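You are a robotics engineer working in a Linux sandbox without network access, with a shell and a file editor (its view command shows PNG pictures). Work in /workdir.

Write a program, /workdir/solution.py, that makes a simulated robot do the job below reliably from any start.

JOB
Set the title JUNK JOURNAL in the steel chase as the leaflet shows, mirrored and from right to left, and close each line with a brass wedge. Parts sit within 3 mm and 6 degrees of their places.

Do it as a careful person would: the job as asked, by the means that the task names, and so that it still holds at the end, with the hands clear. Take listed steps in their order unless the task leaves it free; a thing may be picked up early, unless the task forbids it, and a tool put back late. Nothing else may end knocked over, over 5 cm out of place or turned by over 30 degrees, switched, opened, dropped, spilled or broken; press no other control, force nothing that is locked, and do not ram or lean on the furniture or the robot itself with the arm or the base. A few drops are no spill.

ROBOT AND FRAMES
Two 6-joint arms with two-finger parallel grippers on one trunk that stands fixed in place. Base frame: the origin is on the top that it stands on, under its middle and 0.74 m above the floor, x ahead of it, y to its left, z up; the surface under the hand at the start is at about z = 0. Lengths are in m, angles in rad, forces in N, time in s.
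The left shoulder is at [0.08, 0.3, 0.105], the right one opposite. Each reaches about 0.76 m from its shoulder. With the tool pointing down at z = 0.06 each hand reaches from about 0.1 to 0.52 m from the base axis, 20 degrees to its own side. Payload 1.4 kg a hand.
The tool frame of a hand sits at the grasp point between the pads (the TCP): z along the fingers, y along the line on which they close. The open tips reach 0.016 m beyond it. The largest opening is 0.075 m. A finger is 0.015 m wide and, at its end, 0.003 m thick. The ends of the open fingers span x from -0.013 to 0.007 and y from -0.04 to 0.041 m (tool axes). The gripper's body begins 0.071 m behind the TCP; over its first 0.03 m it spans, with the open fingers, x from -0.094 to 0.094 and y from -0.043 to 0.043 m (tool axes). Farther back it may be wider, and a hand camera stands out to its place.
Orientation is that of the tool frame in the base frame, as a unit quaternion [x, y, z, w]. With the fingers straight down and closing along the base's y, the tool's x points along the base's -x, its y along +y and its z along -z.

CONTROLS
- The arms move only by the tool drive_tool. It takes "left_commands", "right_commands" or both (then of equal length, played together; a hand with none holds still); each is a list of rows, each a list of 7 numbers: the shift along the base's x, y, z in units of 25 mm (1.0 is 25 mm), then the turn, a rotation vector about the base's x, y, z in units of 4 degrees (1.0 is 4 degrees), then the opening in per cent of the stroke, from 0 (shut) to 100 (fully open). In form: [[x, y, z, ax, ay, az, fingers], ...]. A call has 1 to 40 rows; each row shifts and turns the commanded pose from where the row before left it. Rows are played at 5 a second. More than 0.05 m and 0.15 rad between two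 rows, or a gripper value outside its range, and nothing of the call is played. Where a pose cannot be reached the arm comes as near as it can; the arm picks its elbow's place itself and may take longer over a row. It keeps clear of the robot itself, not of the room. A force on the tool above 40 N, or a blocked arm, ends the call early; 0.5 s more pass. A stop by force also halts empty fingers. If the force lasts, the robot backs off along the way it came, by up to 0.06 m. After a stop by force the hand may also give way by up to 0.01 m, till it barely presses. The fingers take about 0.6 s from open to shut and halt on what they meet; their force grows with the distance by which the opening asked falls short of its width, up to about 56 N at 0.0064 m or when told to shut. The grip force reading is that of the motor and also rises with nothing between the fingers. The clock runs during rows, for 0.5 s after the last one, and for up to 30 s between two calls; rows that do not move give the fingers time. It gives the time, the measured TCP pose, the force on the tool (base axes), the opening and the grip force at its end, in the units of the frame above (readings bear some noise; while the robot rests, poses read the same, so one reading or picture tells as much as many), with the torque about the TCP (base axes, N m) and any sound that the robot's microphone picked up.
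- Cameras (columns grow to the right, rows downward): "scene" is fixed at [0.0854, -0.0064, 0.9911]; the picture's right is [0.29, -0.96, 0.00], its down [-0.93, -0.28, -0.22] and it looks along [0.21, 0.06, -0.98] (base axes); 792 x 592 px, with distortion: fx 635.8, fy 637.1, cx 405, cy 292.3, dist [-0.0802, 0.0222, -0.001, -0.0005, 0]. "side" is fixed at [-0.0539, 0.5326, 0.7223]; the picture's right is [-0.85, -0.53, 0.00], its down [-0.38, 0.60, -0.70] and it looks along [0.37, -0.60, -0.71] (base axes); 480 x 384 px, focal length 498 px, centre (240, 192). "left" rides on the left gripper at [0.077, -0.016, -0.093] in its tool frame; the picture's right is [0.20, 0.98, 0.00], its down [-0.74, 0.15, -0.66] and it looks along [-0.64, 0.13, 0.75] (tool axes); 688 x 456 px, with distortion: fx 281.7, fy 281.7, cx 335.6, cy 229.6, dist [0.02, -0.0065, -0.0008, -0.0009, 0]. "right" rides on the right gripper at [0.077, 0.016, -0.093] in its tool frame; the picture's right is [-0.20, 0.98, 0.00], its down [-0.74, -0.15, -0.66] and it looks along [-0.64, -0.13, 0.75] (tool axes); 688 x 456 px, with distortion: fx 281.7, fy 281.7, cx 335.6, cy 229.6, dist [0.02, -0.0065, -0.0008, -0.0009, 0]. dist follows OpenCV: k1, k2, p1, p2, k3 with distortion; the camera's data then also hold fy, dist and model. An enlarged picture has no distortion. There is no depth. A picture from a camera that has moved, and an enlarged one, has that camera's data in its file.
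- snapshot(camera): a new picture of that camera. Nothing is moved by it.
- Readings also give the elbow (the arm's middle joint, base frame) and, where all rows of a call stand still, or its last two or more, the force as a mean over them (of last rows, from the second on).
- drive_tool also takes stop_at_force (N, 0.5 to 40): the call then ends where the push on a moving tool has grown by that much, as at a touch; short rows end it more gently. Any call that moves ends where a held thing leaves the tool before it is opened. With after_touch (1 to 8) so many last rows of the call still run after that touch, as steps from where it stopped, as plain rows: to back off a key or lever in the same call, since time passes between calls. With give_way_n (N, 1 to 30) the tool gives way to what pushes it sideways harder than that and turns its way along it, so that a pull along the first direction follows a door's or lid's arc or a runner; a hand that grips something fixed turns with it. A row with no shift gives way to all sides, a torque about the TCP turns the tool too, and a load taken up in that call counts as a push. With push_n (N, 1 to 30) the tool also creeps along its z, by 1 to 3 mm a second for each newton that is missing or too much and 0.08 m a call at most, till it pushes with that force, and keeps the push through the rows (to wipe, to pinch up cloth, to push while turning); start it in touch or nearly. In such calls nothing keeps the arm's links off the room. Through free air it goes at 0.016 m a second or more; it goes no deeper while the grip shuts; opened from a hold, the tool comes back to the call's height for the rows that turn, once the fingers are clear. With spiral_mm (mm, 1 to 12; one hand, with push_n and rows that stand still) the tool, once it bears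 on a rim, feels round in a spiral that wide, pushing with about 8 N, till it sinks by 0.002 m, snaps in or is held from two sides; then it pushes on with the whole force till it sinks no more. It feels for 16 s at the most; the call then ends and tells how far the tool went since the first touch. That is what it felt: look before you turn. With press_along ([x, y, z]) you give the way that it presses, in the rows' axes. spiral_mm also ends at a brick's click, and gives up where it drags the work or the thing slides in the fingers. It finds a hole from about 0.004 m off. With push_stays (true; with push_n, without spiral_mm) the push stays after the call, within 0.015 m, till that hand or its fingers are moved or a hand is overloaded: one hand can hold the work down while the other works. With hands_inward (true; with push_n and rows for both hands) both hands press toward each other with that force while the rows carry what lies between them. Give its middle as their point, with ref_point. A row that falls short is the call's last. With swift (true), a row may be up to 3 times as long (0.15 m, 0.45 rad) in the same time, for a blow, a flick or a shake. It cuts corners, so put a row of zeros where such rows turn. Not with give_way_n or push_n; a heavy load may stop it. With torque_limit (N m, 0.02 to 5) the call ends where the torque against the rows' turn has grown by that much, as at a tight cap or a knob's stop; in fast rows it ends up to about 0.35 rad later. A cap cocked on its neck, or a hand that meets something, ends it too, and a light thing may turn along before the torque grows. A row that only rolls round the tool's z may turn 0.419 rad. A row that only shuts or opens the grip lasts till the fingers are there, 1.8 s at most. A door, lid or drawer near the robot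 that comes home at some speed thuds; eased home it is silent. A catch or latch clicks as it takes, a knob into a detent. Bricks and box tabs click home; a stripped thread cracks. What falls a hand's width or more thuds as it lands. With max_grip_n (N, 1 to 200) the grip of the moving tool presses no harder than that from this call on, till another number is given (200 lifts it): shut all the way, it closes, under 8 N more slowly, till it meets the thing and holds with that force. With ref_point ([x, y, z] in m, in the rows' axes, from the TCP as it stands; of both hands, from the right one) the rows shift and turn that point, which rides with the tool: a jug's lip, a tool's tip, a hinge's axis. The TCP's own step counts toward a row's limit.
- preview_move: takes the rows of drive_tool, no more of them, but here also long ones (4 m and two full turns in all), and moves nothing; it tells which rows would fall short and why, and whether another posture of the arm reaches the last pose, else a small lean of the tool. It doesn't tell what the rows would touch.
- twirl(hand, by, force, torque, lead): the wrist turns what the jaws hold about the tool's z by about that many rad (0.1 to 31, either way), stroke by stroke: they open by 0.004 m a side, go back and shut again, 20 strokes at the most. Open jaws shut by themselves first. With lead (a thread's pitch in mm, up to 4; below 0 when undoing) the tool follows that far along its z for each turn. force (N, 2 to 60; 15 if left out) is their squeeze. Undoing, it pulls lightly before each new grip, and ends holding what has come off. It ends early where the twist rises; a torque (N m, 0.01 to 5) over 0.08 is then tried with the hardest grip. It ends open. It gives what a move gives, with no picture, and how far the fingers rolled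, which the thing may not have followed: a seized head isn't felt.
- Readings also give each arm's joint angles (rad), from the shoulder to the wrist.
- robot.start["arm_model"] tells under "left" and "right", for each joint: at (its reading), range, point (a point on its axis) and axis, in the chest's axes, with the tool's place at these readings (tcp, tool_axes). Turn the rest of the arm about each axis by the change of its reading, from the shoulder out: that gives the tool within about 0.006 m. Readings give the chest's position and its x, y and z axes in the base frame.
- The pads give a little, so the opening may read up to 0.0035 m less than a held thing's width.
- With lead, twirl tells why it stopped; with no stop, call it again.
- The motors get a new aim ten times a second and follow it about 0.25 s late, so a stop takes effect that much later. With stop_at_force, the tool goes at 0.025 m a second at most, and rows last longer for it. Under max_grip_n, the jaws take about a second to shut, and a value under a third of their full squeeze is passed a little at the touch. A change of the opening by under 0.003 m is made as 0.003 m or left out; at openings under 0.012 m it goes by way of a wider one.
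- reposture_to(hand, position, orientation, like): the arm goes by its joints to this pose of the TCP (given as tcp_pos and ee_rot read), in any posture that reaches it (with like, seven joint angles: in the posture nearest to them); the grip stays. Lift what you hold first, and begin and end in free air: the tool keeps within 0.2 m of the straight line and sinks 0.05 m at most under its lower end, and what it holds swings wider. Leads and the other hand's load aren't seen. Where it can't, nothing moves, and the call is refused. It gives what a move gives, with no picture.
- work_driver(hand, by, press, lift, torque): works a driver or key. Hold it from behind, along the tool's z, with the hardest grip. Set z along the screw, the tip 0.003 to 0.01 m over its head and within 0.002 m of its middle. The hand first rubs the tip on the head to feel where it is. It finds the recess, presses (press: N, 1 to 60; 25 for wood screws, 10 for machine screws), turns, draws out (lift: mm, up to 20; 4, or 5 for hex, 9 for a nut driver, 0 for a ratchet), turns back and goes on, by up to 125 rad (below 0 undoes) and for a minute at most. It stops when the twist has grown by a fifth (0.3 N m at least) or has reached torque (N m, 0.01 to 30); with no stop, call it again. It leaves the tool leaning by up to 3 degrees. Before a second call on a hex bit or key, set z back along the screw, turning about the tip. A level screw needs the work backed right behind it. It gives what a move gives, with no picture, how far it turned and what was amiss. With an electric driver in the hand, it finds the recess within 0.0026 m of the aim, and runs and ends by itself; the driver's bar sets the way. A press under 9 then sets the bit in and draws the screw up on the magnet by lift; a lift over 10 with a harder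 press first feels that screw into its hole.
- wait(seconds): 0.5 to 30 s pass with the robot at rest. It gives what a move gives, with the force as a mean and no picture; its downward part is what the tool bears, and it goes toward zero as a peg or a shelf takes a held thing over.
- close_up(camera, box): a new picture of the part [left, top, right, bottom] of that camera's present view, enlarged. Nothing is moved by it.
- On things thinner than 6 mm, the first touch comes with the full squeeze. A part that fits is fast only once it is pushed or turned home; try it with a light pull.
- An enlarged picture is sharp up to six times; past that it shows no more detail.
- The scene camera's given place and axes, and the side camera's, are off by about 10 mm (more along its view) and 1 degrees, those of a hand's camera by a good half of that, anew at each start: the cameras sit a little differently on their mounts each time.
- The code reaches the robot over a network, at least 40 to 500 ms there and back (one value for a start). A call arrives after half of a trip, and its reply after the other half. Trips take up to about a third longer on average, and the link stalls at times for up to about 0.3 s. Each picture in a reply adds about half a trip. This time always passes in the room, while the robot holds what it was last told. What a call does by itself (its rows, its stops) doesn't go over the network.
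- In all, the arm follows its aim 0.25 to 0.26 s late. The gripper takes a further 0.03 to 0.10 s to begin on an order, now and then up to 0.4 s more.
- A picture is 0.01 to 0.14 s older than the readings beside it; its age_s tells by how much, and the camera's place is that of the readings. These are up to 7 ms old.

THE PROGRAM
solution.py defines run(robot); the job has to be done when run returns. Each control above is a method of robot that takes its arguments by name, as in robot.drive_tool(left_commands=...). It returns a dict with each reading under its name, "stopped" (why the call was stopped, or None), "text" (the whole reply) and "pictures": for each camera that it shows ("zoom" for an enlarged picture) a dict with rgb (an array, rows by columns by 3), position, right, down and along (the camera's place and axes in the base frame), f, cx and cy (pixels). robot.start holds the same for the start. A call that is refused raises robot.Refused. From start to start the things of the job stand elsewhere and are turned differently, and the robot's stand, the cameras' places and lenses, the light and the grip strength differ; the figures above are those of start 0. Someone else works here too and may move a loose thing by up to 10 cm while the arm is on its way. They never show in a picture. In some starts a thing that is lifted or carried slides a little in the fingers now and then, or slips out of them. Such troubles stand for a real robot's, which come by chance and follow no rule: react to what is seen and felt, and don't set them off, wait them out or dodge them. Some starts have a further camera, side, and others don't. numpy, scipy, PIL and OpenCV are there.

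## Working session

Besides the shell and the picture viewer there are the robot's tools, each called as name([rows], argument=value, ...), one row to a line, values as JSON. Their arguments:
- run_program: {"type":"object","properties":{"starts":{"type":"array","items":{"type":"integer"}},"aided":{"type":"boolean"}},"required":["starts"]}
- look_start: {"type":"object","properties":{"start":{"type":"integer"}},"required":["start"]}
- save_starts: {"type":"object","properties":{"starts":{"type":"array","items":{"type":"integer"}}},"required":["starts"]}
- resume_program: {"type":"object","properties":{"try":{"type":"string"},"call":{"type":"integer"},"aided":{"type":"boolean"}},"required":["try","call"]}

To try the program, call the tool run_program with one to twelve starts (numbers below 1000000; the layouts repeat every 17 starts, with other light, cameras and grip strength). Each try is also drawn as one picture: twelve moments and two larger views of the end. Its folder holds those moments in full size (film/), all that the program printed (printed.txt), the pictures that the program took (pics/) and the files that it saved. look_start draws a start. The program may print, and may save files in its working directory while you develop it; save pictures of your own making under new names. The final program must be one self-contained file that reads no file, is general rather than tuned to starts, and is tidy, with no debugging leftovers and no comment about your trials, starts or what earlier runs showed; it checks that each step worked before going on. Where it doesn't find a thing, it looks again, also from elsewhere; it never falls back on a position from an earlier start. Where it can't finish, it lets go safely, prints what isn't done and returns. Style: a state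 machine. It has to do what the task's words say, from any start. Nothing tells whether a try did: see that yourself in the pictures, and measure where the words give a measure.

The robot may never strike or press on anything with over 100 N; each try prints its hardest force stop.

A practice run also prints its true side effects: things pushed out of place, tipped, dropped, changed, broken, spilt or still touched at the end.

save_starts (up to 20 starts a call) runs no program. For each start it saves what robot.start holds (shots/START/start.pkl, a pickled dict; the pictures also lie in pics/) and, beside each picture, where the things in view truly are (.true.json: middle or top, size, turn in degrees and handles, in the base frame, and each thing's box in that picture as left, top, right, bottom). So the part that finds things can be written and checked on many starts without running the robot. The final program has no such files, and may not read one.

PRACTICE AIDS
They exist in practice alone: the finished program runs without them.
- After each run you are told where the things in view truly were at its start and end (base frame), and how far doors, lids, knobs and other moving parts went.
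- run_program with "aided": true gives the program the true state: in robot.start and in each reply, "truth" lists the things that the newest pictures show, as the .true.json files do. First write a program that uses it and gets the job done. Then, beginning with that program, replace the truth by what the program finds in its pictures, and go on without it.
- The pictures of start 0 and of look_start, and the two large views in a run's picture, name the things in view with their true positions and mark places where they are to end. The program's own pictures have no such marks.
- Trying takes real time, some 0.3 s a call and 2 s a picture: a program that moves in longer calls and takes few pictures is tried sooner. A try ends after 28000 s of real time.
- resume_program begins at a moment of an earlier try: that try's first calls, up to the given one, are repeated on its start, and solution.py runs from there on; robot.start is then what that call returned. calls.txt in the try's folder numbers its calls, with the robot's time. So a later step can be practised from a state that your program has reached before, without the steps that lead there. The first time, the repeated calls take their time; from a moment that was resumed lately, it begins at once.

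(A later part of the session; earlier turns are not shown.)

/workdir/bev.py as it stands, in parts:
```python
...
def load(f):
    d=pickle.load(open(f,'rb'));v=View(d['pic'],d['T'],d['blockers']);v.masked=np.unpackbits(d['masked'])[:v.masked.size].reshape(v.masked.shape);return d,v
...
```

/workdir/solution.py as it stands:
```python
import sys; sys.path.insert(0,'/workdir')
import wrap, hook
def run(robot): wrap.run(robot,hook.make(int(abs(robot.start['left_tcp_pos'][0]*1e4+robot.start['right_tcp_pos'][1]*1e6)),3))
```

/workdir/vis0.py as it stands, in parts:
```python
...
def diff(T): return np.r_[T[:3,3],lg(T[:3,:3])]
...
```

```bash
cd /workdir; cp typeset.py solution.py; cp typeset.py solution_037.py; cp -r src src_037; python -c "import solution; print('ok')"; grep -nE "print\(|open\(|import |truth|pickle|sys\.|os\.|TODO|debug|trial|earlier run|start [0-9]" solution.py; grep -nE "^\s*#" solution.py; md5sum solution.py
```

```text
ok
12:from collections import Counter, namedtuple
13:from contextlib import suppress
14:from dataclasses import dataclass
15:from functools import partial
16:from itertools import product
17:from operator import attrgetter
19:import cv2
20:import numpy as np
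21:from numpy.linalg import inv, norm
22:from scipy.spatial.transform import Rotation
1420:                    print(f"{state.__name__}: {trouble}")
1960:        print("Not set: " + ", ".join(left) if left else "Both lines are set and wedged.")
28:# The job, in the chase's frame: x runs against the lines, y is the letters' "up", z = 0 is the table.
45:# ---------------------------------------------------------------- poses
96:# ---------------------------------------------------------------- shapes
103:# Outlines of the mirrored letters, 23 units high: the outer ring first, then the hole.
123:# Points on edges, the edges' directions, and the way to their warm or bright side (zero: either).
252:# ---------------------------------------------------------------- finding shapes in pictures
254:# A shape, its pose, the share of its visible edges that the picture confirms, and the share visible.
507:# ---------------------------------------------------------------- the arm's geometry
511:# The hand in its tool frame. A finger is a flat plate with a chisel tip; it widens toward -x, and
512:# the camera looks at it from +x. Its y is counted from the pad.
610:# ---------------------------------------------------------------- driving and calibrating the arms
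814:# ---------------------------------------------------------------- planning
823:# The turns that lay a part on its foot, on each of its four sides, and on its face,
824:# and how often it has to be tipped from there to stand on its foot.
828:# `hold` is the tool's pose in the part's frame, and `start` the part's pose that it is meant for.
1141:# ---------------------------------------------------------------- what lies on the bench
1145:# How far a fit may stray from its guess: along, then about, the shape's own axes.
1378:# ---------------------------------------------------------------- the job
1437:    # Moves that several states share
1524:    # Looks that several states share
1627:    # States that find things
1732:    # States that move parts
d11d0bea86d5b27fa4941e05a7a5ff05  solution.py
```

run_program(starts=[200,201,202,203,204,205,206,207,208,209,210,211])

```text
start 200: the program ran to its end; ended at 1060 s after 601 calls; force stops 0; side effects: none; picture: runs/037_start200/film.png
truly, at the start (base frame, m): type chase middle [0.389, -0.005, 0.008], turned 1.0 degrees; letter j block middle [0.337, -0.097, 0.012], turned -110.0 degrees; letter u block middle [0.257, 0.198, 0.012], turned -135.0 degrees; letter n block middle [0.29, -0.33, 0.012], turned -140.0 degrees; letter k block middle [0.337, 0.221, 0.012], turned -10.0 degrees; brass wedge middle [0.402, -0.379, 0.011], turned -115.0 degrees; letter j block middle [0.166, 0.041, 0.012], turned 155.0 degrees; letter o block middle [0.354, -0.214, 0.012], turned -158.0 degrees; letter u block middle [0.308, 0.151, 0.012], turned -87.0 degrees; letter r block middle [0.364, 0.1, 0.012], turned -124.0 degrees; letter n block middle [0.233, -0.088, 0.012], turned 155.0 degrees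; letter a block middle [0.145, -0.1, 0.012], turned -132.0 degrees; letter l block middle [0.29, -0.141, 0.012], turned -15.0 degrees; brass wedge middle [0.445, -0.139, 0.011], turned -112.0 degrees; purple ticket pack middle [0.257, 0.295, 0.007], turned -87.0 degrees; green ticket pack middle [0.257, 0.369, 0.007], turned -94.0 degrees
truly, at the end (base frame, m): type chase middle [0.389, -0.005, 0.008], turned 1.0 degrees; letter j block middle [0.428, 0.026, 0.019], turned 1.0 degrees; letter u block middle [0.42, -0.034, 0.019], turned 1.0 degrees; letter n block middle [0.38, -0.035, 0.019], turned -179.0 degrees; letter k block middle [0.367, 0.025, 0.019], turned 1.0 degrees; brass wedge middle [0.35, 0.025, 0.018], turned -179.0 degrees; letter j block middle [0.461, -0.034, 0.019], turned 1.0 degrees; letter o block middle [0.441, -0.034, 0.019], turned -179.0 degrees; letter u block middle [0.41, 0.025, 0.019], turned 1.0 degrees; letter r block middle [0.401, -0.034, 0.019], turned 1.0 degrees; letter n block middle [0.389, 0.026, 0.019], turned -179.0 degrees; letter a block middle [0.357, -0.035, 0.019], turned 1.0 degrees; letter l block middle [0.335, -0.035, 0.019], turned 1.0 degrees; brass wedge middle [0.318, -0.036, 0.018], turned -179.0 degrees; marbled section middle [0.05, -0.574, 0.013], turned -89.0 degrees; moth section middle [0.19, -0.574, 0.013], turned -91.0 degrees
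approach: R isn't where it was seen
inspect: a part doesn't sit in its place
lower: the part has shifted in the fingers
Both lines are set and wedged.

start 201: the program ran to its end; ended at 663 s after 399 calls; force stops 0; side effects: none; picture: runs/037_start201/film.png
truly, at the start (base frame, m): type chase middle [0.38, -0.331, 0.008], turned -87.0 degrees; letter j block middle [0.239, -0.5, 0.012], turned 6.0 degrees; letter u block middle [0.488, -0.342, 0.012], turned -178.0 degrees; letter n block middle [0.346, -0.557, 0.012], turned 82.0 degrees; letter k block middle [0.215, -0.158, 0.012], turned -174.0 degrees; brass wedge middle [0.277, -0.54, 0.011], turned -29.0 degrees; letter j block middle [0.496, -0.237, 0.012], turned 137.0 degrees; letter o block middle [0.46, -0.126, 0.012], turned -3.0 degrees; letter u block middle [0.106, -0.12, 0.012], turned -124.0 degrees; letter r block middle [0.245, -0.232, 0.012], turned 81.0 degrees; letter n block middle [0.155, -0.481, 0.012], turned -80.0 degrees; letter a block middle [0.262, -0.356, 0.012], turned 68.0 degrees; letter l block middle [0.196, -0.057, 0.012], turned -157.0 degrees; brass wedge middle [0.22, -0.439, 0.011], turned -179.0 degrees; ticket rack middle [0.377, 0.23, 0.023], turned -90.0 degrees; keeper bar middle [0.48, 0.23, 0.011], turned -88.0 degrees
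truly, at the end (base frame, m): type chase middle [0.38, -0.331, 0.008], turned -87.0 degrees; letter j block middle [0.353, -0.403, 0.019], turned -87.0 degrees; letter u block middle [0.352, -0.362, 0.019], turned -87.0 degrees; letter n block middle [0.41, -0.33, 0.019], turned -87.0 degrees; letter k block middle [0.409, -0.308, 0.019], turned -87.0 degrees; brass wedge middle [0.346, -0.263, 0.018], turned 93.0 degrees; letter j block middle [0.412, -0.368, 0.019], turned -87.0 degrees; letter o block middle [0.353, -0.383, 0.019], turned -87.0 degrees; letter u block middle [0.411, -0.35, 0.019], turned -87.0 degrees; letter r block middle [0.35, -0.343, 0.019], turned -87.0 degrees; letter n block middle [0.349, -0.323, 0.019], turned 93.0 degrees; letter a block middle [0.348, -0.3, 0.019], turned -87.0 degrees; letter l block middle [0.347, -0.279, 0.019], turned -87.0 degrees; brass wedge middle [0.408, -0.29, 0.018], turned -87.0 degrees; orange ticket pack middle [0.257, 0.341, 0.007], turned -83.0 degrees; marbled section middle [0.05, -0.824, 0.013], turned -89.0 degrees
Both lines are set and wedged.

start 202: the program ran to its end; ended at 908 s after 532 calls; force stops 0; side effects: none; picture: runs/037_start202/film.png
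truly, at the start (base frame, m): type chase middle [0.383, 0.0, 0.008], turned -92.0 degrees; letter j block middle [0.412, -0.265, 0.012], turned 71.0 degrees; letter u block middle [0.242, 0.134, 0.012], turned 167.0 degrees; letter n block middle [0.231, -0.047, 0.012], turned 22.0 degrees; letter k block middle [0.298, 0.143, 0.012], turned -57.0 degrees; brass wedge middle [0.192, -0.18, 0.011], turned -49.0 degrees; letter j block middle [0.396, 0.169, 0.012], turned 132.0 degrees; letter o block middle [0.191, 0.046, 0.012], turned -164.0 degrees; letter u block middle [0.459, 0.253, 0.012], turned 14.0 degrees; letter r block middle [0.38, 0.233, 0.012], turned -24.0 degrees; letter n block middle [0.498, -0.037, 0.012], turned 57.0 degrees; letter a block middle [0.203, -0.099, 0.012], turned 81.0 degrees; letter l block middle [0.49, -0.125, 0.012], turned 147.0 degrees; brass wedge middle [0.279, -0.184, 0.011], turned 73.0 degrees; purple ticket pack middle [0.257, 0.395, 0.007], turned -87.0 degrees; green ticket pack middle [0.257, 0.469, 0.007], turned -94.0 degrees
truly, at the end (base frame, m): type chase middle [0.383, 0.0, 0.008], turned -92.0 degrees; letter j block middle [0.411, -0.04, 0.019], turned -92.0 degrees; letter u block middle [0.352, -0.029, 0.019], turned -92.0 degrees; letter n block middle [0.413, -0.002, 0.019], turned 88.0 degrees; letter k block middle [0.414, 0.02, 0.019], turned -92.0 degrees; brass wedge middle [0.414, 0.038, 0.018], turned -92.0 degrees; letter j block middle [0.35, -0.07, 0.019], turned -92.0 degrees; letter o block middle [0.351, -0.05, 0.019], turned -92.0 degrees; letter u block middle [0.412, -0.023, 0.019], turned -92.0 degrees; letter r block middle [0.353, -0.01, 0.019], turned -92.0 degrees; letter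 n block middle [0.354, 0.011, 0.019], turned 88.0 degrees; letter a block middle [0.354, 0.034, 0.019], turned -93.0 degrees; letter l block middle [0.355, 0.055, 0.019], turned -92.0 degrees; brass wedge middle [0.356, 0.073, 0.018], turned 88.0 degrees; music section middle [0.05, -0.562, 0.013], turned -89.0 degrees; page rest middle [0.12, -0.562, 0.006], turned -90.0 degrees
Both lines are set and wedged.

start 203: the program ran to its end; ended at 1501 s after 888 calls; force stops 0; side effects: none; picture: runs/037_start203/film.png
truly, at the start (base frame, m): type chase middle [0.394, -0.02, 0.008], turned -96.0 degrees; letter j block middle [0.389, -0.263, 0.012], turned 162.0 degrees; letter u block middle [0.233, 0.096, 0.012], turned -98.0 degrees; letter n block middle [0.35, -0.229, 0.012], turned 1.0 degrees; letter k block middle [0.247, 0.003, 0.012], turned 161.0 degrees; brass wedge middle [0.291, -0.138, 0.011], turned 36.0 degrees; letter j block middle [0.347, 0.148, 0.012], turned -47.0 degrees; letter o block middle [0.266, -0.073, 0.012], turned -161.0 degrees; letter u block middle [0.49, 0.206, 0.012], turned 60.0 degrees; letter r block middle [0.355, 0.284, 0.012], turned 17.0 degrees; letter n block middle [0.307, -0.291, 0.012], turned -158.0 degrees; letter a block middle [0.504, -0.069, 0.012], turned 52.0 degrees; letter l block middle [0.222, 0.055, 0.012], turned -77.0 degrees; brass wedge middle [0.247, -0.205, 0.011], turned 12.0 degrees; purple ticket pack middle [0.257, 0.345, 0.007], turned -87.0 degrees; ticket rack middle [0.377, 0.53, 0.023], turned -90.0 degrees
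truly, at the end (base frame, m): type chase middle [0.394, -0.02, 0.008], turned -96.0 degrees; letter j block middle [0.356, -0.087, 0.019], turned -96.0 degrees; letter u block middle [0.421, -0.044, 0.019], turned -96.0 degrees; letter n block middle [0.364, -0.007, 0.019], turned 84.0 degrees; letter k block middle [0.426, -0.003, 0.019], turned -96.0 degrees; brass wedge middle [0.428, 0.015, 0.018], turned 83.0 degrees; letter j block middle [0.42, -0.062, 0.019], turned -96.0 degrees; letter o block middle [0.358, -0.068, 0.019], turned -96.0 degrees; letter u block middle [0.361, -0.046, 0.019], turned -96.0 degrees; letter r block middle [0.362, -0.027, 0.019], turned -96.0 degrees; letter n block middle [0.423, -0.024, 0.019], turned -96.0 degrees; letter a block middle [0.367, 0.016, 0.019], turned -96.0 degrees; letter l block middle [0.37, 0.036, 0.019], turned -96.0 degrees; brass wedge middle [0.371, 0.053, 0.018], turned 83.0 degrees; marbled section middle [0.05, -0.524, 0.013], turned -89.0 degrees; music section middle [0.05, -0.612, 0.013], turned -89.0 degrees
carry: stopped in row 2 (right hand): the held thing left the tool; the commanded pose is now the measured one
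approach: J isn't where it was seen
carry: stopped in row 25 (left hand): the held thing left the tool; the commanded pose is now the measured one
Both lines are set and wedged.

start 204: the program ran to its end; ended at 975 s after 589 calls; force stops 0; side effects: none; picture: runs/037_start204/film.png
truly, at the start (base frame, m): type chase middle [0.361, 0.056, 0.008], turned 1.0 degrees; letter j block middle [0.373, -0.313, 0.012], turned -57.0 degrees; letter u block middle [0.355, 0.183, 0.012], turned -147.0 degrees; letter n block middle [0.397, -0.059, 0.012], turned -43.0 degrees; letter k block middle [0.31, 0.289, 0.012], turned -47.0 degrees; brass wedge middle [0.179, -0.142, 0.011], turned 94.0 degrees; letter j block middle [0.21, 0.116, 0.012], turned 79.0 degrees; letter o block middle [0.373, -0.217, 0.012], turned 9.0 degrees; letter u block middle [0.203, -0.023, 0.012], turned 81.0 degrees; letter r block middle [0.261, 0.28, 0.012], turned 139.0 degrees; letter n block middle [0.503, 0.004, 0.012], turned 144.0 degrees; letter a block middle [0.455, -0.064, 0.012], turned 63.0 degrees; letter l block middle [0.488, -0.143, 0.012], turned 89.0 degrees; brass wedge middle [0.269, -0.196, 0.011], turned -58.0 degrees; purple ticket pack middle [0.257, 0.345, 0.007], turned -87.0 degrees; green ticket pack middle [0.257, 0.419, 0.007], turned -94.0 degrees
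truly, at the end (base frame, m): type chase middle [0.361, 0.056, 0.008], turned 1.0 degrees; letter j block middle [0.4, 0.087, 0.019], turned 1.0 degrees; letter u block middle [0.391, 0.027, 0.019], turned 1.0 degrees; letter n block middle [0.361, 0.086, 0.019], turned 1.0 degrees; letter k block middle [0.34, 0.085, 0.019], turned 1.0 degrees; brass wedge middle [0.291, 0.025, 0.018], turned -179.0 degrees; letter j block middle [0.432, 0.027, 0.019], turned 1.0 degrees; letter o block middle [0.413, 0.027, 0.019], turned 1.0 degrees; letter u block middle [0.382, 0.087, 0.019], turned 1.0 degrees; letter r block middle [0.372, 0.026, 0.019], turned 1.0 degrees; letter n block middle [0.352, 0.026, 0.019], turned -179.0 degrees; letter a block middle [0.329, 0.026, 0.019], turned 1.0 degrees; letter l block middle [0.308, 0.025, 0.019], turned 1.0 degrees; brass wedge middle [0.322, 0.085, 0.018], turned 1.0 degrees; marbled section middle [0.05, -0.524, 0.013], turned -89.0 degrees; music section middle [0.05, -0.612, 0.013], turned -89.0 degrees
inspect: a part doesn't sit in its place
Both lines are set and wedged.

start 205: the program ran to its end; ended at 1102 s after 602 calls; force stops 0; side effects: none; picture: runs/037_start205/film.png
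truly, at the start (base frame, m): type chase middle [0.401, 0.037, 0.008], turned 172.0 degrees; letter j block middle [0.183, 0.096, 0.012], turned -50.0 degrees; letter u block middle [0.22, 0.244, 0.012], turned 68.0 degrees; letter n block middle [0.19, -0.157, 0.012], turned -13.0 degrees; letter k block middle [0.437, 0.269, 0.012], turned 79.0 degrees; brass wedge middle [0.376, -0.217, 0.011], turned 25.0 degrees; letter j block middle [0.294, 0.174, 0.012], turned -176.0 degrees; letter o block middle [0.308, -0.159, 0.012], turned 127.0 degrees; letter u block middle [0.429, 0.176, 0.012], turned 74.0 degrees; letter r block middle [0.297, 0.267, 0.012], turned 66.0 degrees; letter n block middle [0.476, 0.166, 0.012], turned -163.0 degrees; letter a block middle [0.399, -0.147, 0.012], turned -18.0 degrees; letter l block middle [0.187, 0.012, 0.012], turned 114.0 degrees; brass wedge middle [0.286, -0.269, 0.011], turned 64.0 degrees; purple ticket pack middle [0.257, 0.395, 0.007], turned -87.0 degrees; green ticket pack middle [0.257, 0.469, 0.007], turned -94.0 degrees
truly, at the end (base frame, m): type chase middle [0.401, 0.037, 0.008], turned 172.0 degrees; letter j block middle [0.335, 0.076, 0.019], turned 172.0 degrees; letter u block middle [0.376, 0.071, 0.019], turned 172.0 degrees; letter n block middle [0.397, 0.007, 0.019], turned -8.0 degrees; letter k block middle [0.418, 0.004, 0.019], turned 172.0 degrees; brass wedge middle [0.437, 0.002, 0.018], turned -8.0 degrees; letter j block middle [0.358, 0.013, 0.019], turned 172.0 degrees; letter o block middle [0.355, 0.074, 0.019], turned 172.0 degrees; letter u block middle [0.376, 0.011, 0.019], turned 172.0 degrees; letter r block middle [0.395, 0.068, 0.019], turned 172.0 degrees; letter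 n block middle [0.415, 0.066, 0.019], turned 172.0 degrees; letter a block middle [0.438, 0.062, 0.019], turned 172.0 degrees; letter l block middle [0.46, 0.059, 0.019], turned 172.0 degrees; brass wedge middle [0.476, 0.057, 0.018], turned -8.0 degrees; music section middle [0.05, -0.562, 0.013], turned -89.0 degrees; page rest middle [0.12, -0.562, 0.006], turned -90.0 degrees
slide_home: the part has shifted in the fingers
approach: U isn't where it was seen
inspect: a part doesn't sit in its place
Both lines are set and wedged.

start 206: the program ran to its end; ended at 764 s after 448 calls; force stops 0; side effects: none; picture: runs/037_start206/film.png
truly, at the start (base frame, m): type chase middle [0.378, -0.223, 0.008], turned -89.0 degrees; letter j block middle [0.277, -0.26, 0.012], turned -45.0 degrees; letter u block middle [0.234, -0.176, 0.012], turned -39.0 degrees; letter n block middle [0.434, -0.491, 0.012], turned 15.0 degrees; letter k block middle [0.492, -0.256, 0.012], turned -56.0 degrees; brass wedge middle [0.259, -0.471, 0.011], turned 136.0 degrees; letter j block middle [0.148, 0.053, 0.012], turned -94.0 degrees; letter o block middle [0.335, -0.449, 0.012], turned -59.0 degrees; letter u block middle [0.204, -0.421, 0.012], turned 120.0 degrees; letter r block middle [0.155, -0.101, 0.012], turned -46.0 degrees; letter n block middle [0.476, -0.327, 0.012], turned 169.0 degrees; letter a block middle [0.451, -0.432, 0.012], turned -145.0 degrees; letter l block middle [0.473, -0.203, 0.012], turned 54.0 degrees; brass wedge middle [0.305, -0.369, 0.011], turned 24.0 degrees; ticket rack middle [0.377, 0.33, 0.023], turned -90.0 degrees; keeper bar middle [0.48, 0.33, 0.011], turned -88.0 degrees
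truly, at the end (base frame, m): type chase middle [0.378, -0.223, 0.008], turned -89.0 degrees; letter j block middle [0.349, -0.295, 0.019], turned -89.0 degrees; letter u block middle [0.408, -0.244, 0.019], turned -89.0 degrees; letter n block middle [0.408, -0.223, 0.019], turned 91.0 degrees; letter k block middle [0.407, -0.202, 0.019], turned -89.0 degrees; brass wedge middle [0.347, -0.153, 0.018], turned -89.0 degrees; letter j block middle [0.409, -0.262, 0.019], turned -89.0 degrees; letter o block middle [0.349, -0.275, 0.019], turned -89.0 degrees; letter u block middle [0.348, -0.254, 0.019], turned -89.0 degrees; letter r block middle [0.348, -0.235, 0.019], turned -89.0 degrees; letter n block middle [0.347, -0.214, 0.019], turned 91.0 degrees; letter a block middle [0.347, -0.191, 0.019], turned -89.0 degrees; letter l block middle [0.347, -0.17, 0.019], turned -89.0 degrees; brass wedge middle [0.407, -0.184, 0.018], turned 91.0 degrees; marbled section middle [0.05, -0.724, 0.013], turned -89.0 degrees; orange ticket pack middle [0.257, 0.441, 0.007], turned -83.0 degrees
lower: the part doesn't enter the slot
Both lines are set and wedged.

start 207: the program ran to its end; ended at 1042 s after 568 calls; force stops 0; side effects: none; picture: runs/037_start207/film.png
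truly, at the start (base frame, m): type chase middle [0.353, -0.095, 0.008], turned -91.0 degrees; letter j block middle [0.34, 0.071, 0.012], turned 49.0 degrees; letter u block middle [0.368, -0.25, 0.012], turned 128.0 degrees; letter n block middle [0.39, -0.305, 0.012], turned 42.0 degrees; letter k block middle [0.477, -0.084, 0.012], turned 111.0 degrees; brass wedge middle [0.266, -0.387, 0.011], turned 153.0 degrees; letter j block middle [0.556, 0.072, 0.012], turned 72.0 degrees; letter o block middle [0.475, -0.333, 0.012], turned 75.0 degrees; letter u block middle [0.295, 0.146, 0.012], turned -121.0 degrees; letter r block middle [0.177, -0.065, 0.012], turned -33.0 degrees; letter n block middle [0.476, -0.269, 0.012], turned -178.0 degrees; letter a block middle [0.488, -0.13, 0.012], turned -14.0 degrees; letter l block middle [0.178, -0.117, 0.012], turned 89.0 degrees; brass wedge middle [0.238, -0.164, 0.011], turned -53.0 degrees; ticket rack middle [0.377, 0.43, 0.023], turned -90.0 degrees; green ticket pack middle [0.257, 0.319, 0.007], turned -94.0 degrees
truly, at the end (base frame, m): type chase middle [0.353, -0.095, 0.008], turned -91.0 degrees; letter j block middle [0.383, -0.135, 0.019], turned -91.0 degrees; letter u block middle [0.383, -0.117, 0.019], turned -91.0 degrees; letter n block middle [0.383, -0.096, 0.019], turned 89.0 degrees; letter k block middle [0.384, -0.075, 0.019], turned -91.0 degrees; brass wedge middle [0.325, -0.023, 0.018], turned -91.0 degrees; letter j block middle [0.322, -0.165, 0.019], turned -91.0 degrees; letter o block middle [0.322, -0.145, 0.019], turned 89.0 degrees; letter u block middle [0.323, -0.124, 0.019], turned -92.0 degrees; letter r block middle [0.323, -0.105, 0.019], turned -92.0 degrees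; letter n block middle [0.324, -0.085, 0.019], turned -92.0 degrees; letter a block middle [0.324, -0.062, 0.019], turned -92.0 degrees; letter l block middle [0.325, -0.041, 0.019], turned -92.0 degrees; brass wedge middle [0.384, -0.057, 0.018], turned -91.0 degrees; marbled section middle [0.05, -0.624, 0.013], turned -89.0 degrees; moth section middle [0.19, -0.624, 0.013], turned -91.0 degrees
Both lines are set and wedged.

start 208: the program ran to its end; ended at 750 s after 464 calls; force stops 0; side effects: none; picture: runs/037_start208/film.png
truly, at the start (base frame, m): type chase middle [0.39, -0.335, 0.008], turned -99.0 degrees; letter j block middle [0.249, -0.427, 0.012], turned 143.0 degrees; letter u block middle [0.239, -0.165, 0.012], turned -177.0 degrees; letter n block middle [0.156, -0.481, 0.012], turned -109.0 degrees; letter k block middle [0.218, -0.474, 0.012], turned -54.0 degrees; brass wedge middle [0.402, -0.568, 0.011], turned -148.0 degrees; letter j block middle [0.098, -0.142, 0.012], turned 95.0 degrees; letter o block middle [0.24, -0.38, 0.012], turned 45.0 degrees; letter u block middle [0.442, -0.085, 0.012], turned -111.0 degrees; letter r block middle [0.495, -0.208, 0.012], turned -8.0 degrees; letter n block middle [0.455, -0.505, 0.012], turned -39.0 degrees; letter a block middle [0.274, -0.577, 0.012], turned -99.0 degrees; letter l block middle [0.319, -0.191, 0.012], turned -115.0 degrees; brass wedge middle [0.382, -0.477, 0.011], turned -104.0 degrees; ticket rack middle [0.377, 0.23, 0.023], turned -90.0 degrees; keeper bar middle [0.48, 0.23, 0.011], turned -88.0 degrees
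truly, at the end (base frame, m): type chase middle [0.39, -0.335, 0.008], turned -99.0 degrees; letter j block middle [0.413, -0.378, 0.019], turned -99.0 degrees; letter u block middle [0.416, -0.361, 0.019], turned -99.0 degrees; letter n block middle [0.419, -0.34, 0.019], turned 81.0 degrees; letter k block middle [0.423, -0.319, 0.019], turned -99.0 degrees; brass wedge middle [0.371, -0.261, 0.018], turned 81.0 degrees; letter j block middle [0.349, -0.4, 0.019], turned -99.0 degrees; letter o block middle [0.352, -0.381, 0.019], turned 81.0 degrees; letter u block middle [0.355, -0.359, 0.019], turned -99.0 degrees; letter r block middle [0.358, -0.341, 0.019], turned -99.0 degrees; letter n block middle [0.362, -0.321, 0.019], turned -99.0 degrees; letter a block middle [0.365, -0.298, 0.019], turned -99.0 degrees; letter l block middle [0.368, -0.277, 0.019], turned -99.0 degrees; brass wedge middle [0.426, -0.302, 0.018], turned -99.0 degrees; orange ticket pack middle [0.257, 0.341, 0.007], turned -83.0 degrees; marbled section middle [0.05, -0.824, 0.013], turned -89.0 degrees
slide_home: the part doesn't go home
Both lines are set and wedged.

start 209: the program ran to its end; ended at 1151 s after 624 calls; force stops 0; side effects: none; picture: runs/037_start209/film.png
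truly, at the start (base frame, m): type chase middle [0.368, -0.001, 0.008], turned -88.0 degrees; letter j block middle [0.104, -0.047, 0.012], turned 118.0 degrees; letter u block middle [0.316, 0.158, 0.012], turned -113.0 degrees; letter n block middle [0.484, -0.028, 0.012], turned -96.0 degrees; letter k block middle [0.276, 0.217, 0.012], turned -41.0 degrees; brass wedge middle [0.252, -0.173, 0.011], turned 99.0 degrees; letter j block middle [0.256, 0.036, 0.012], turned -44.0 degrees; letter o block middle [0.502, 0.092, 0.012], turned -102.0 degrees; letter u block middle [0.443, 0.242, 0.012], turned -61.0 degrees; letter r block middle [0.268, 0.115, 0.012], turned 71.0 degrees; letter n block middle [0.412, -0.201, 0.012], turned -48.0 degrees; letter a block middle [0.502, -0.122, 0.012], turned 73.0 degrees; letter l block middle [0.251, -0.072, 0.012], turned 0.0 degrees; brass wedge middle [0.35, -0.174, 0.011], turned 45.0 degrees; purple ticket pack middle [0.257, 0.395, 0.007], turned -87.0 degrees; green ticket pack middle [0.257, 0.469, 0.007], turned -94.0 degrees
truly, at the end (base frame, m): type chase middle [0.368, -0.001, 0.008], turned -88.0 degrees; letter j block middle [0.34, -0.073, 0.019], turned -88.0 degrees; letter u block middle [0.398, -0.022, 0.019], turned -88.0 degrees; letter n block middle [0.337, 0.007, 0.019], turned -88.0 degrees; letter k block middle [0.397, 0.021, 0.019], turned -88.0 degrees; brass wedge middle [0.396, 0.04, 0.018], turned 92.0 degrees; letter j block middle [0.399, -0.04, 0.019], turned -88.0 degrees; letter o block middle [0.339, -0.053, 0.019], turned -88.0 degrees; letter u block middle [0.338, -0.032, 0.019], turned -88.0 degrees; letter r block middle [0.338, -0.013, 0.019], turned -88.0 degrees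; letter n block middle [0.398, -0.001, 0.019], turned 92.0 degrees; letter a block middle [0.337, 0.03, 0.019], turned -88.0 degrees; letter l block middle [0.336, 0.051, 0.019], turned -88.0 degrees; brass wedge middle [0.336, 0.068, 0.018], turned 92.0 degrees; music section middle [0.05, -0.562, 0.013], turned -89.0 degrees; page rest middle [0.12, -0.562, 0.006], turned -90.0 degrees
lower: the part doesn't enter the slot
lower: the part doesn't enter the slot
lower: the part has shifted in the fingers
lower: the part has shifted in the fingers
Both lines are set and wedged.

start 210: the program ran to its end; ended at 887 s after 522 calls; force stops 0; side effects: none; picture: runs/037_start210/film.png
truly, at the start (base frame, m): type chase middle [0.45, -0.019, 0.008], turned 89.0 degrees; letter j block middle [0.279, -0.032, 0.012], turned -129.0 degrees; letter u block middle [0.359, 0.162, 0.012], turned 40.0 degrees; letter n block middle [0.466, -0.2, 0.012], turned -5.0 degrees; letter k block middle [0.292, 0.166, 0.012], turned -24.0 degrees; brass wedge middle [0.252, -0.17, 0.011], turned 158.0 degrees; letter j block middle [0.418, 0.263, 0.012], turned 169.0 degrees; letter o block middle [0.322, -0.022, 0.012], turned -180.0 degrees; letter u block middle [0.27, 0.259, 0.012], turned 122.0 degrees; letter r block middle [0.417, 0.172, 0.012], turned -109.0 degrees; letter n block middle [0.341, 0.031, 0.012], turned -124.0 degrees; letter a block middle [0.366, -0.209, 0.012], turned -7.0 degrees; letter l block middle [0.188, -0.151, 0.012], turned -19.0 degrees; brass wedge middle [0.302, -0.074, 0.011], turned 115.0 degrees; purple ticket pack middle [0.257, 0.345, 0.007], turned -87.0 degrees; green ticket pack middle [0.257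, 0.419, 0.007], turned -94.0 degrees
truly, at the end (base frame, m): type chase middle [0.45, -0.019, 0.008], turned 89.0 degrees; letter j block middle [0.481, 0.051, 0.019], turned 89.0 degrees; letter u block middle [0.481, 0.01, 0.019], turned 89.0 degrees; letter n block middle [0.48, -0.029, 0.019], turned 89.0 degrees; letter k block middle [0.42, -0.041, 0.019], turned 89.0 degrees; brass wedge middle [0.48, -0.09, 0.018], turned 89.0 degrees; letter j block middle [0.421, 0.02, 0.019], turned 89.0 degrees; letter o block middle [0.481, 0.032, 0.019], turned 89.0 degrees; letter u block middle [0.421, 0.002, 0.019], turned 89.0 degrees; letter r block middle [0.48, -0.009, 0.019], turned 89.0 degrees; letter n block middle [0.421, -0.019, 0.019], turned -91.0 degrees; letter a block middle [0.48, -0.052, 0.019], turned 89.0 degrees; letter l block middle [0.48, -0.073, 0.019], turned 89.0 degrees; brass wedge middle [0.42, -0.059, 0.018], turned 89.0 degrees; marbled section middle [0.05, -0.524, 0.013], turned -89.0 degrees; music section middle [0.05, -0.612, 0.013], turned -89.0 degrees
slide_home: the part doesn't go home
Both lines are set and wedged.

start 211: the program ran to its end; ended at 780 s after 457 calls; force stops 0; side effects: none; picture: runs/037_start211/film.png
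truly, at the start (base frame, m): type chase middle [0.378, -0.246, 0.008], turned -89.0 degrees; letter j block middle [0.358, -0.45, 0.012], turned 164.0 degrees; letter u block middle [0.309, -0.028, 0.012], turned 159.0 degrees; letter n block middle [0.257, -0.239, 0.012], turned -143.0 degrees; letter k block middle [0.506, -0.125, 0.012], turned -65.0 degrees; brass wedge middle [0.249, -0.539, 0.011], turned 101.0 degrees; letter j block middle [0.494, -0.252, 0.012], turned -46.0 degrees; letter o block middle [0.484, -0.196, 0.012], turned 67.0 degrees; letter u block middle [0.278, -0.163, 0.012], turned 28.0 degrees; letter r block middle [0.374, 0.014, 0.012], turned -105.0 degrees; letter n block middle [0.303, -0.398, 0.012], turned -77.0 degrees; letter a block middle [0.145, -0.375, 0.012], turned -107.0 degrees; letter l block middle [0.474, 0.005, 0.012], turned -160.0 degrees; brass wedge middle [0.24, -0.401, 0.011], turned 2.0 degrees; ticket rack middle [0.377, 0.33, 0.023], turned -90.0 degrees; keeper bar middle [0.48, 0.33, 0.011], turned -88.0 degrees
truly, at the end (base frame, m): type chase middle [0.378, -0.246, 0.008], turned -89.0 degrees; letter j block middle [0.408, -0.285, 0.019], turned -89.0 degrees; letter u block middle [0.408, -0.267, 0.019], turned -89.0 degrees; letter n block middle [0.408, -0.246, 0.019], turned -89.0 degrees; letter k block middle [0.407, -0.225, 0.019], turned -89.0 degrees; brass wedge middle [0.346, -0.175, 0.018], turned -89.0 degrees; letter j block middle [0.349, -0.317, 0.019], turned -89.0 degrees; letter o block middle [0.348, -0.298, 0.019], turned 91.0 degrees; letter u block middle [0.348, -0.276, 0.019], turned -89.0 degrees; letter r block middle [0.348, -0.257, 0.019], turned -89.0 degrees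; letter n block middle [0.347, -0.237, 0.019], turned 91.0 degrees; letter a block middle [0.347, -0.214, 0.019], turned -89.0 degrees; letter l block middle [0.347, -0.193, 0.019], turned -89.0 degrees; brass wedge middle [0.407, -0.207, 0.018], turned 90.0 degrees; marbled section middle [0.05, -0.724, 0.013], turned -89.0 degrees; orange ticket pack middle [0.257, 0.441, 0.007], turned -83.0 degrees
Both lines are set and wedged.
```

```bash
cd /workdir; cat > measure.py <<'EOF'
import sys,numpy as np
from scipy.optimize import linear_sum_assignment as lsa
KINDS='JUNKWJOURNALW'
PX=[38.6,20.6,-0.4,-22,-39.6,70.25,50.4,28.7,9.5,-10.9,-34.3,-55.4,-71.25]
PY=[30.25]*5+[-30.25]*8
for line in open(sys.argv[1]):
    s,rest=line.split(':');v=np.array([[float(a) for a in p.split()] for p in rest.split(';')])
    c,P=v[0],v[1:];a=np.radians(c[2]);R=np.array([[np.cos(a),-np.sin(a)],[np.sin(a),np.cos(a)]])
    loc=(P[:,:2]-c[:2])@R
    D=np.array([[np.hypot(*(loc[i]-[PX[j],PY[j]]))+1e3*(KINDS[i]!=KINDS[j]) for j in range(13)] for i in range(13)])
    i,j=lsa(D);per=np.array([180 if k in 'NOW' else 360 for k in KINDS])
    dy=np.abs((P[:,2]-c[2]+per/2)%per-per/2);w=D[i,j].argmax()
    print(s,'worst %.1f mm (%s, place %d, along %.1f across %.1f)'%(D[i,j].max(),KINDS[w],j[w],loc[w,0]-PX[j[w]],loc[w,1]-PY[j[w]]),'worst turn %.0f deg'%dy.max())
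EOF
cat > e037.txt <<'EOF'
200:389 -5 1;428 26 1;420 -34 1;380 -35 -179;367 25 1;350 25 -179;461 -34 1;441 -34 -179;410 25 1;401 -34 1;389 26 -179;357 -35 1;335 -35 1;318 -36 -179
201:380 -331 -87;353 -403 -87;352 -362 -87;410 -330 -87;409 -308 -87;346 -263 93;412 -368 -87;353 -383 -87;411 -350 -87;350 -343 -87;349 -323 93;348 -300 -87;347 -279 -87;408 -290 -87
202:383 0 -92;411 -40 -92;352 -29 -92;413 -2 88;414 20 -92;414 38 -92;350 -70 -92;351 -50 -92;412 -23 -92;353 -10 -92;354 11 88;354 34 -93;355 55 -92;356 73 88
203:394 -20 -96;356 -87 -96;421 -44 -96;364 -7 84;426 -3 -96;428 15 83;420 -62 -96;358 -68 -96;361 -46 -96;362 -27 -96;423 -24 -96;367 16 -96;370 36 -96;371 53 83
204:361 56 1;400 87 1;391 27 1;361 86 1;340 85 1;291 25 -179;432 27 1;413 27 1;382 87 1;372 26 1;352 26 -179;329 26 1;308 25 1;322 85 1
205:401 37 172;335 76 172;376 71 172;397 7 -8;418 4 172;437 2 -8;358 13 172;355 74 172;376 11 172;395 68 172;415 66 172;438 62 172;460 59 172;476 57 -8
206:378 -223 -89;349 -295 -89;408 -244 -89;408 -223 91;407 -202 -89;347 -153 -89;409 -262 -89;349 -275 -89;348 -254 -89;348 -235 -89;347 -214 91;347 -191 -89;347 -170 -89;407 -184 91
207:353 -95 -91;383 -135 -91;383 -117 -91;383 -96 89;384 -75 -91;325 -23 -91;322 -165 -91;322 -145 89;323 -124 -92;323 -105 -92;324 -85 -92;324 -62 -92;325 -41 -92;384 -57 -91
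208:390 -335 -99;413 -378 -99;416 -361 -99;419 -340 81;423 -319 -99;371 -261 81;349 -400 -99;352 -381 81;355 -359 -99;358 -341 -99;362 -321 -99;365 -298 -99;368 -277 -99;426 -302 -99
209:368 -1 -88;340 -73 -88;398 -22 -88;337 7 -88;397 21 -88;396 40 92;399 -40 -88;339 -53 -88;338 -32 -88;338 -13 -88;398 -1 92;337 30 -88;336 51 -88;336 68 92
210:450 -19 89;481 51 89;481 10 89;480 -29 89;420 -41 89;480 -90 89;421 20 89;481 32 89;421 2 89;480 -9 89;421 -19 -91;480 -52 89;480 -73 89;420 -59 89
211:378 -246 -89;408 -285 -89;408 -267 -89;408 -246 -89;407 -225 -89;346 -175 -89;349 -317 -89;348 -298 91;348 -276 -89;348 -257 -89;347 -237 91;347 -214 -89;347 -193 -89;407 -207 90
EOF
python measure.py e037.txt
```

```text
200 worst 2.2 mm (R, place 8, along 2.0 across 1.0) worst turn 0 deg
201 worst 1.7 mm (L, place 11, along 1.7 across 0.0) worst turn 0 deg
202 worst 1.7 mm (R, place 8, along 1.5 across 0.6) worst turn 1 deg
203 worst 2.3 mm (L, place 11, along 2.2 across 0.5) worst turn 1 deg
204 worst 2.0 mm (A, place 10, along 1.8 across 0.8) worst turn 0 deg
205 worst 1.2 mm (A, place 10, along 1.1 across 0.3) worst turn 0 deg
206 worst 2.0 mm (R, place 8, along 2.0 across 0.0) worst turn 0 deg
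207 worst 2.3 mm (L, place 11, along 1.9 across 1.3) worst turn 1 deg
208 worst 1.7 mm (A, place 10, along 1.7 across -0.2) worst turn 0 deg
209 worst 2.3 mm (L, place 11, along 2.3 across 0.1) worst turn 0 deg
210 worst 2.1 mm (L, place 11, along 1.9 across -0.7) worst turn 0 deg
211 worst 1.9 mm (L, place 11, along 1.9 across 0.2) worst turn 1 deg
```

View /workdir/runs/037_start203/film.png

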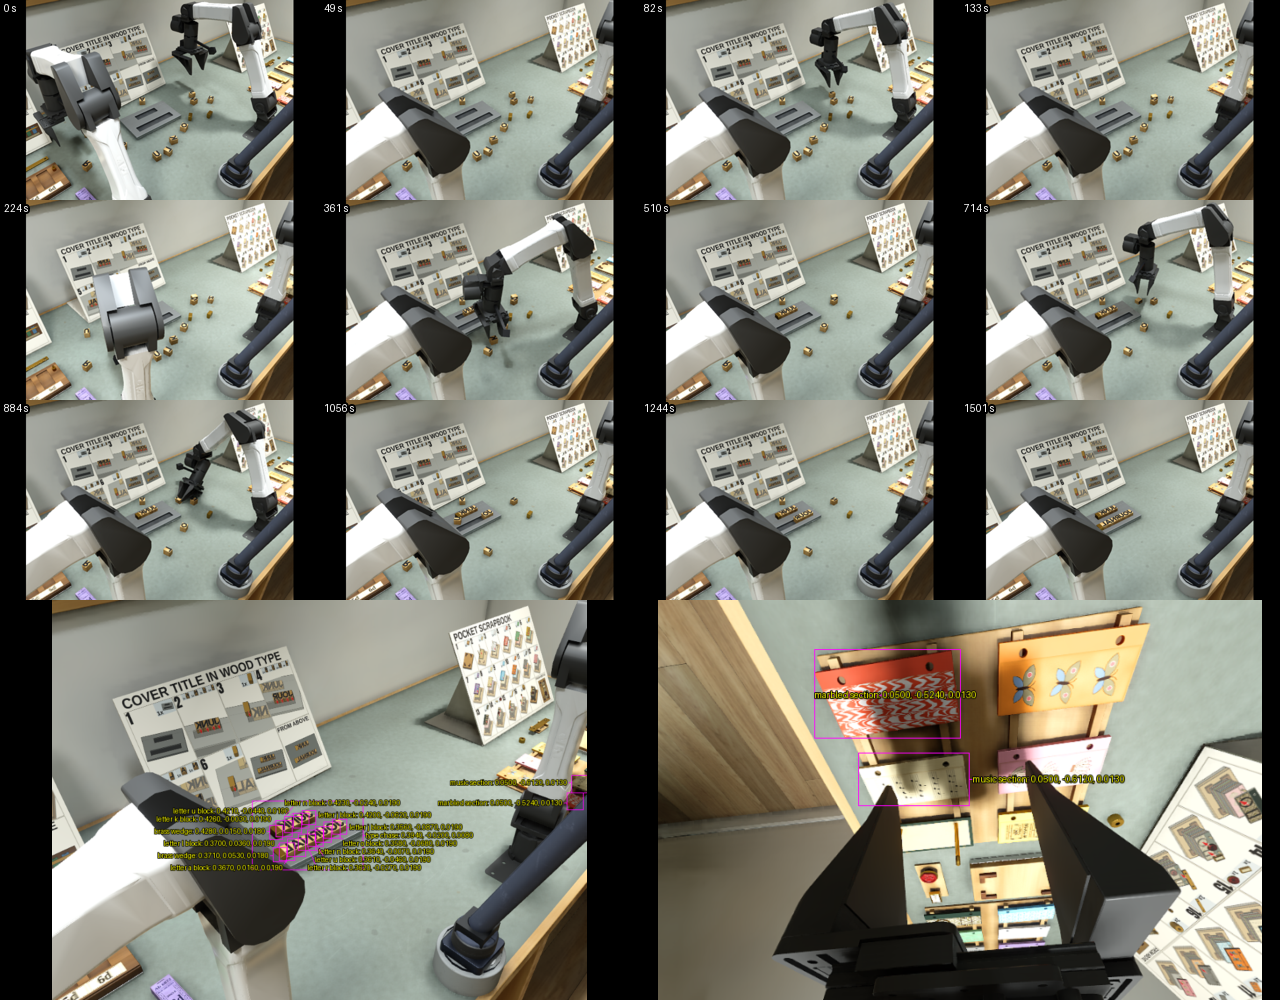

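```bash
cd /workdir; python - <<'EOF'
import numpy as np,json,glob
from scipy.optimize import linear_sum_assignment as lsa
np.set_printoptions(precision=1,suppress=True,linewidth=200)
KINDS='JUNKWJOURNALW'
PX=np.array([38.6,20.6,-0.4,-22,-39.6,70.25,50.4,28.7,9.5,-10.9,-34.3,-55.4,-71.25]);PY=[30.25]*5+[-30.25]*8
A=[]
for line in open('e037.txt'):
    s,rest=line.split(':');v=np.array([[float(a) for a in p.split()] for p in rest.split(';')])
    c,P=v[0],v[1:];a=np.radians(c[2]);R=np.array([[np.cos(a),-np.sin(a)],[np.sin(a),np.cos(a)]])
    loc=(P[:,:2]-c[:2])@R
    D=np.array([[np.hypot(*(loc[i]-[PX[j],PY[j]]))+1e3*(KINDS[i]!=KINDS[j]) for j in range(13)] for i in range(13)])
    i,j=lsa(D);o=np.zeros((13,2));o[j]=loc[i];A.append(o)
A=np.array(A);print('mean x',A[:,:,0].mean(0));print('err   ',A[:,:,0].mean(0)-PX);print('pitch',-np.diff(A[:,:,0].mean(0)));print('min',A[:,:,0].min(0));print('max',A[:,:,0].max(0));print('y',A[:,:,1].mean(0))
f=sorted(glob.glob('shots/0/pics/*scene*.true.json'))[0];d=json.load(open(f))
for t in (d if isinstance(d,list) else d.get('things',d)): print(t)
EOF
ls; ls start0/pics
```

```text
mean x [ 39.2  21.4   0.5 -21.  -39.1  70.8  51.2  29.7  10.7  -9.6 -32.6 -53.8 -70.8]
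err    [0.6 0.8 0.9 1.  0.5 0.5 0.8 1.  1.2 1.3 1.7 1.6 0.4]
pitch [  17.9   20.9   21.5   18.  -109.9   19.6   21.5   19.    20.3   23.1   21.1   17. ]
min [ 38.5  20.5  -0.5 -22.5 -40.5  70.5  50.5  29.2  10.3 -10.  -33.2 -55.4 -72. ]
max [ 40.1  22.    1.  -20.3 -38.2  71.5  51.5  30.5  11.5  -9.1 -32.1 -53.1 -69.7]
y [ 29.9  29.7  29.9  29.9  29.9 -30.2 -30.2 -30.2 -30.1 -30.3 -30.1 -30.  -30.1]
{'name': 'type chase', 'centre': [0.361, 0.056, 0.008], 'size': [0.21, 0.125, 0.016], 'yaw': 1.0, 'tilt': 0, 'foot_top_z': [0.0, 0.016], 'box': [361, 178, 473, 321]}
{'name': 'letter j block', 'centre': [0.373, -0.313, 0.012], 'size': [0.016, 0.025, 0.023], 'yaw': -57.0, 'tilt': 0, 'foot_top_z': [0.0, 0.023], 'box': [632, 298, 651, 318]}
{'name': 'letter u block', 'centre': [0.355, 0.183, 0.012], 'size': [0.02, 0.025, 0.023], 'yaw': -147.0, 'tilt': 0, 'foot_top_z': [0.0, 0.023], 'box': [332, 219, 351, 238]}
{'name': 'letter n block', 'centre': [0.397, -0.059, 0.012], 'size': [0.022, 0.025, 0.023], 'yaw': -43.0, 'tilt': 0, 'foot_top_z': [0.0, 0.023], 'box': [483, 237, 504, 260]}
{'name': 'letter k block', 'centre': [0.31, 0.289, 0.012], 'size': [0.021, 0.025, 0.023], 'yaw': -47.0, 'tilt': 0, 'foot_top_z': [0.0, 0.023], 'box': [262, 225, 281, 247]}
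{'name': 'brass wedge', 'centre': [0.179, -0.142, 0.011], 'size': [0.014, 0.025, 0.022], 'yaw': 94.0, 'tilt': 0, 'foot_top_z': [0.0, 0.022], 'box': [501, 385, 514, 404]}
{'name': 'letter j block', 'centre': [0.21, 0.116, 0.012], 'size': [0.016, 0.025, 0.023], 'yaw': 79.0, 'tilt': 0, 'foot_top_z': [0.0, 0.023], 'box': [344, 315, 362, 337]}
{'name': 'letter o block', 'centre': [0.373, -0.217, 0.012], 'size': [0.023, 0.025, 0.023], 'yaw': 9.0, 'tilt': 0, 'foot_top_z': [0.0, 0.023], 'box': [574, 281, 595, 300]}
{'name': 'letter u block', 'centre': [0.203, -0.023, 0.012], 'size': [0.02, 0.025, 0.023], 'yaw': 81.0, 'tilt': 0, 'foot_top_z': [0.0, 0.023], 'box': [427, 346, 447, 368]}
{'name': 'letter r block', 'centre': [0.261, 0.28, 0.012], 'size': [0.018, 0.025, 0.023], 'yaw': 139.0, 'tilt': 0, 'foot_top_z': [0.0, 0.023], 'box': [256, 255, 276, 277]}
{'name': 'letter n block', 'centre': [0.503, 0.004, 0.012], 'size': [0.022, 0.025, 0.023], 'yaw': 144.0, 'tilt': 0, 'foot_top_z': [0.0, 0.023], 'box': [463, 166, 484, 190]}
{'name': 'letter a block', 'centre': [0.455, -0.064, 0.012], 'size': [0.024, 0.025, 0.023], 'yaw': 63.0, 'tilt': 0, 'foot_top_z': [0.0, 0.023], 'box': [494, 204, 517, 229]}
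{'name': 'letter l block', 'centre': [0.488, -0.143, 0.012], 'size': [0.017, 0.025, 0.023], 'yaw': 89.0, 'tilt': 0, 'foot_top_z': [0.0, 0.023], 'box': [549, 201, 566, 222]}
{'name': 'brass wedge', 'centre': [0.269, -0.196, 0.011], 'size': [0.014, 0.025, 0.022], 'yaw': -58.0, 'tilt': 0, 'foot_top_z': [0.0, 0.022], 'box': [548, 339, 564, 358]}
{'name': 'purple ticket pack', 'centre': [0.257, 0.345, 0.007], 'size': [0.032, 0.064, 0.014], 'yaw': -87.0, 'tilt': 0, 'foot_top_z': [0.0, 0.014], 'box': [212, 235, 245, 279]}
{'name': 'green ticket pack', 'centre': [0.257, 0.419, 0.007], 'size': [0.032, 0.064, 0.014], 'yaw': -94.0, 'tilt': 0, 'foot_top_z': [0.0, 0.014]}
__pycache__
b1.py
bev.py
brass.pkl
brass.py
brass2.py
build.sh
cal.pkl
chk.py
dbg.py
dev.py
e037.txt
e1.py
e2.py
ed.py
f1.py
f2.py
f3.py
glyph_imgs.pkl
glyphs.pkl
hook.py
k1.py
kin.py
l1.py
layout.py
lint.py
meas.py
meas2.py
measure.py
ov.py
ovm.py
p1.py
p2.py
pics
probe_d.pkl
q1.py
q2.py
r1.py
r2.py
rechase.py
rp.py
runs
s1.py
shots
solution.py
solution_026.py
solution_037.py
solution_dev.py
solution_hook.py
src
src_018
src_020
src_023
src_025
src_031
src_032
src_034
src_035
src_037
start0
survey.py
survey2.py
t1.py
t2.py
t3.py
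t4.py
t5.py
t6.py
t7.py
typeset.py
v1.py
v2.py
v3.py
v4.py
vis0.py
why.py
wrap.py
xerr.py
zooms.pkl
000_left.json
000_left.png
000_right.json
000_right.png
000_scene.json
000_scene.png
000_side.json
000_side.png
```

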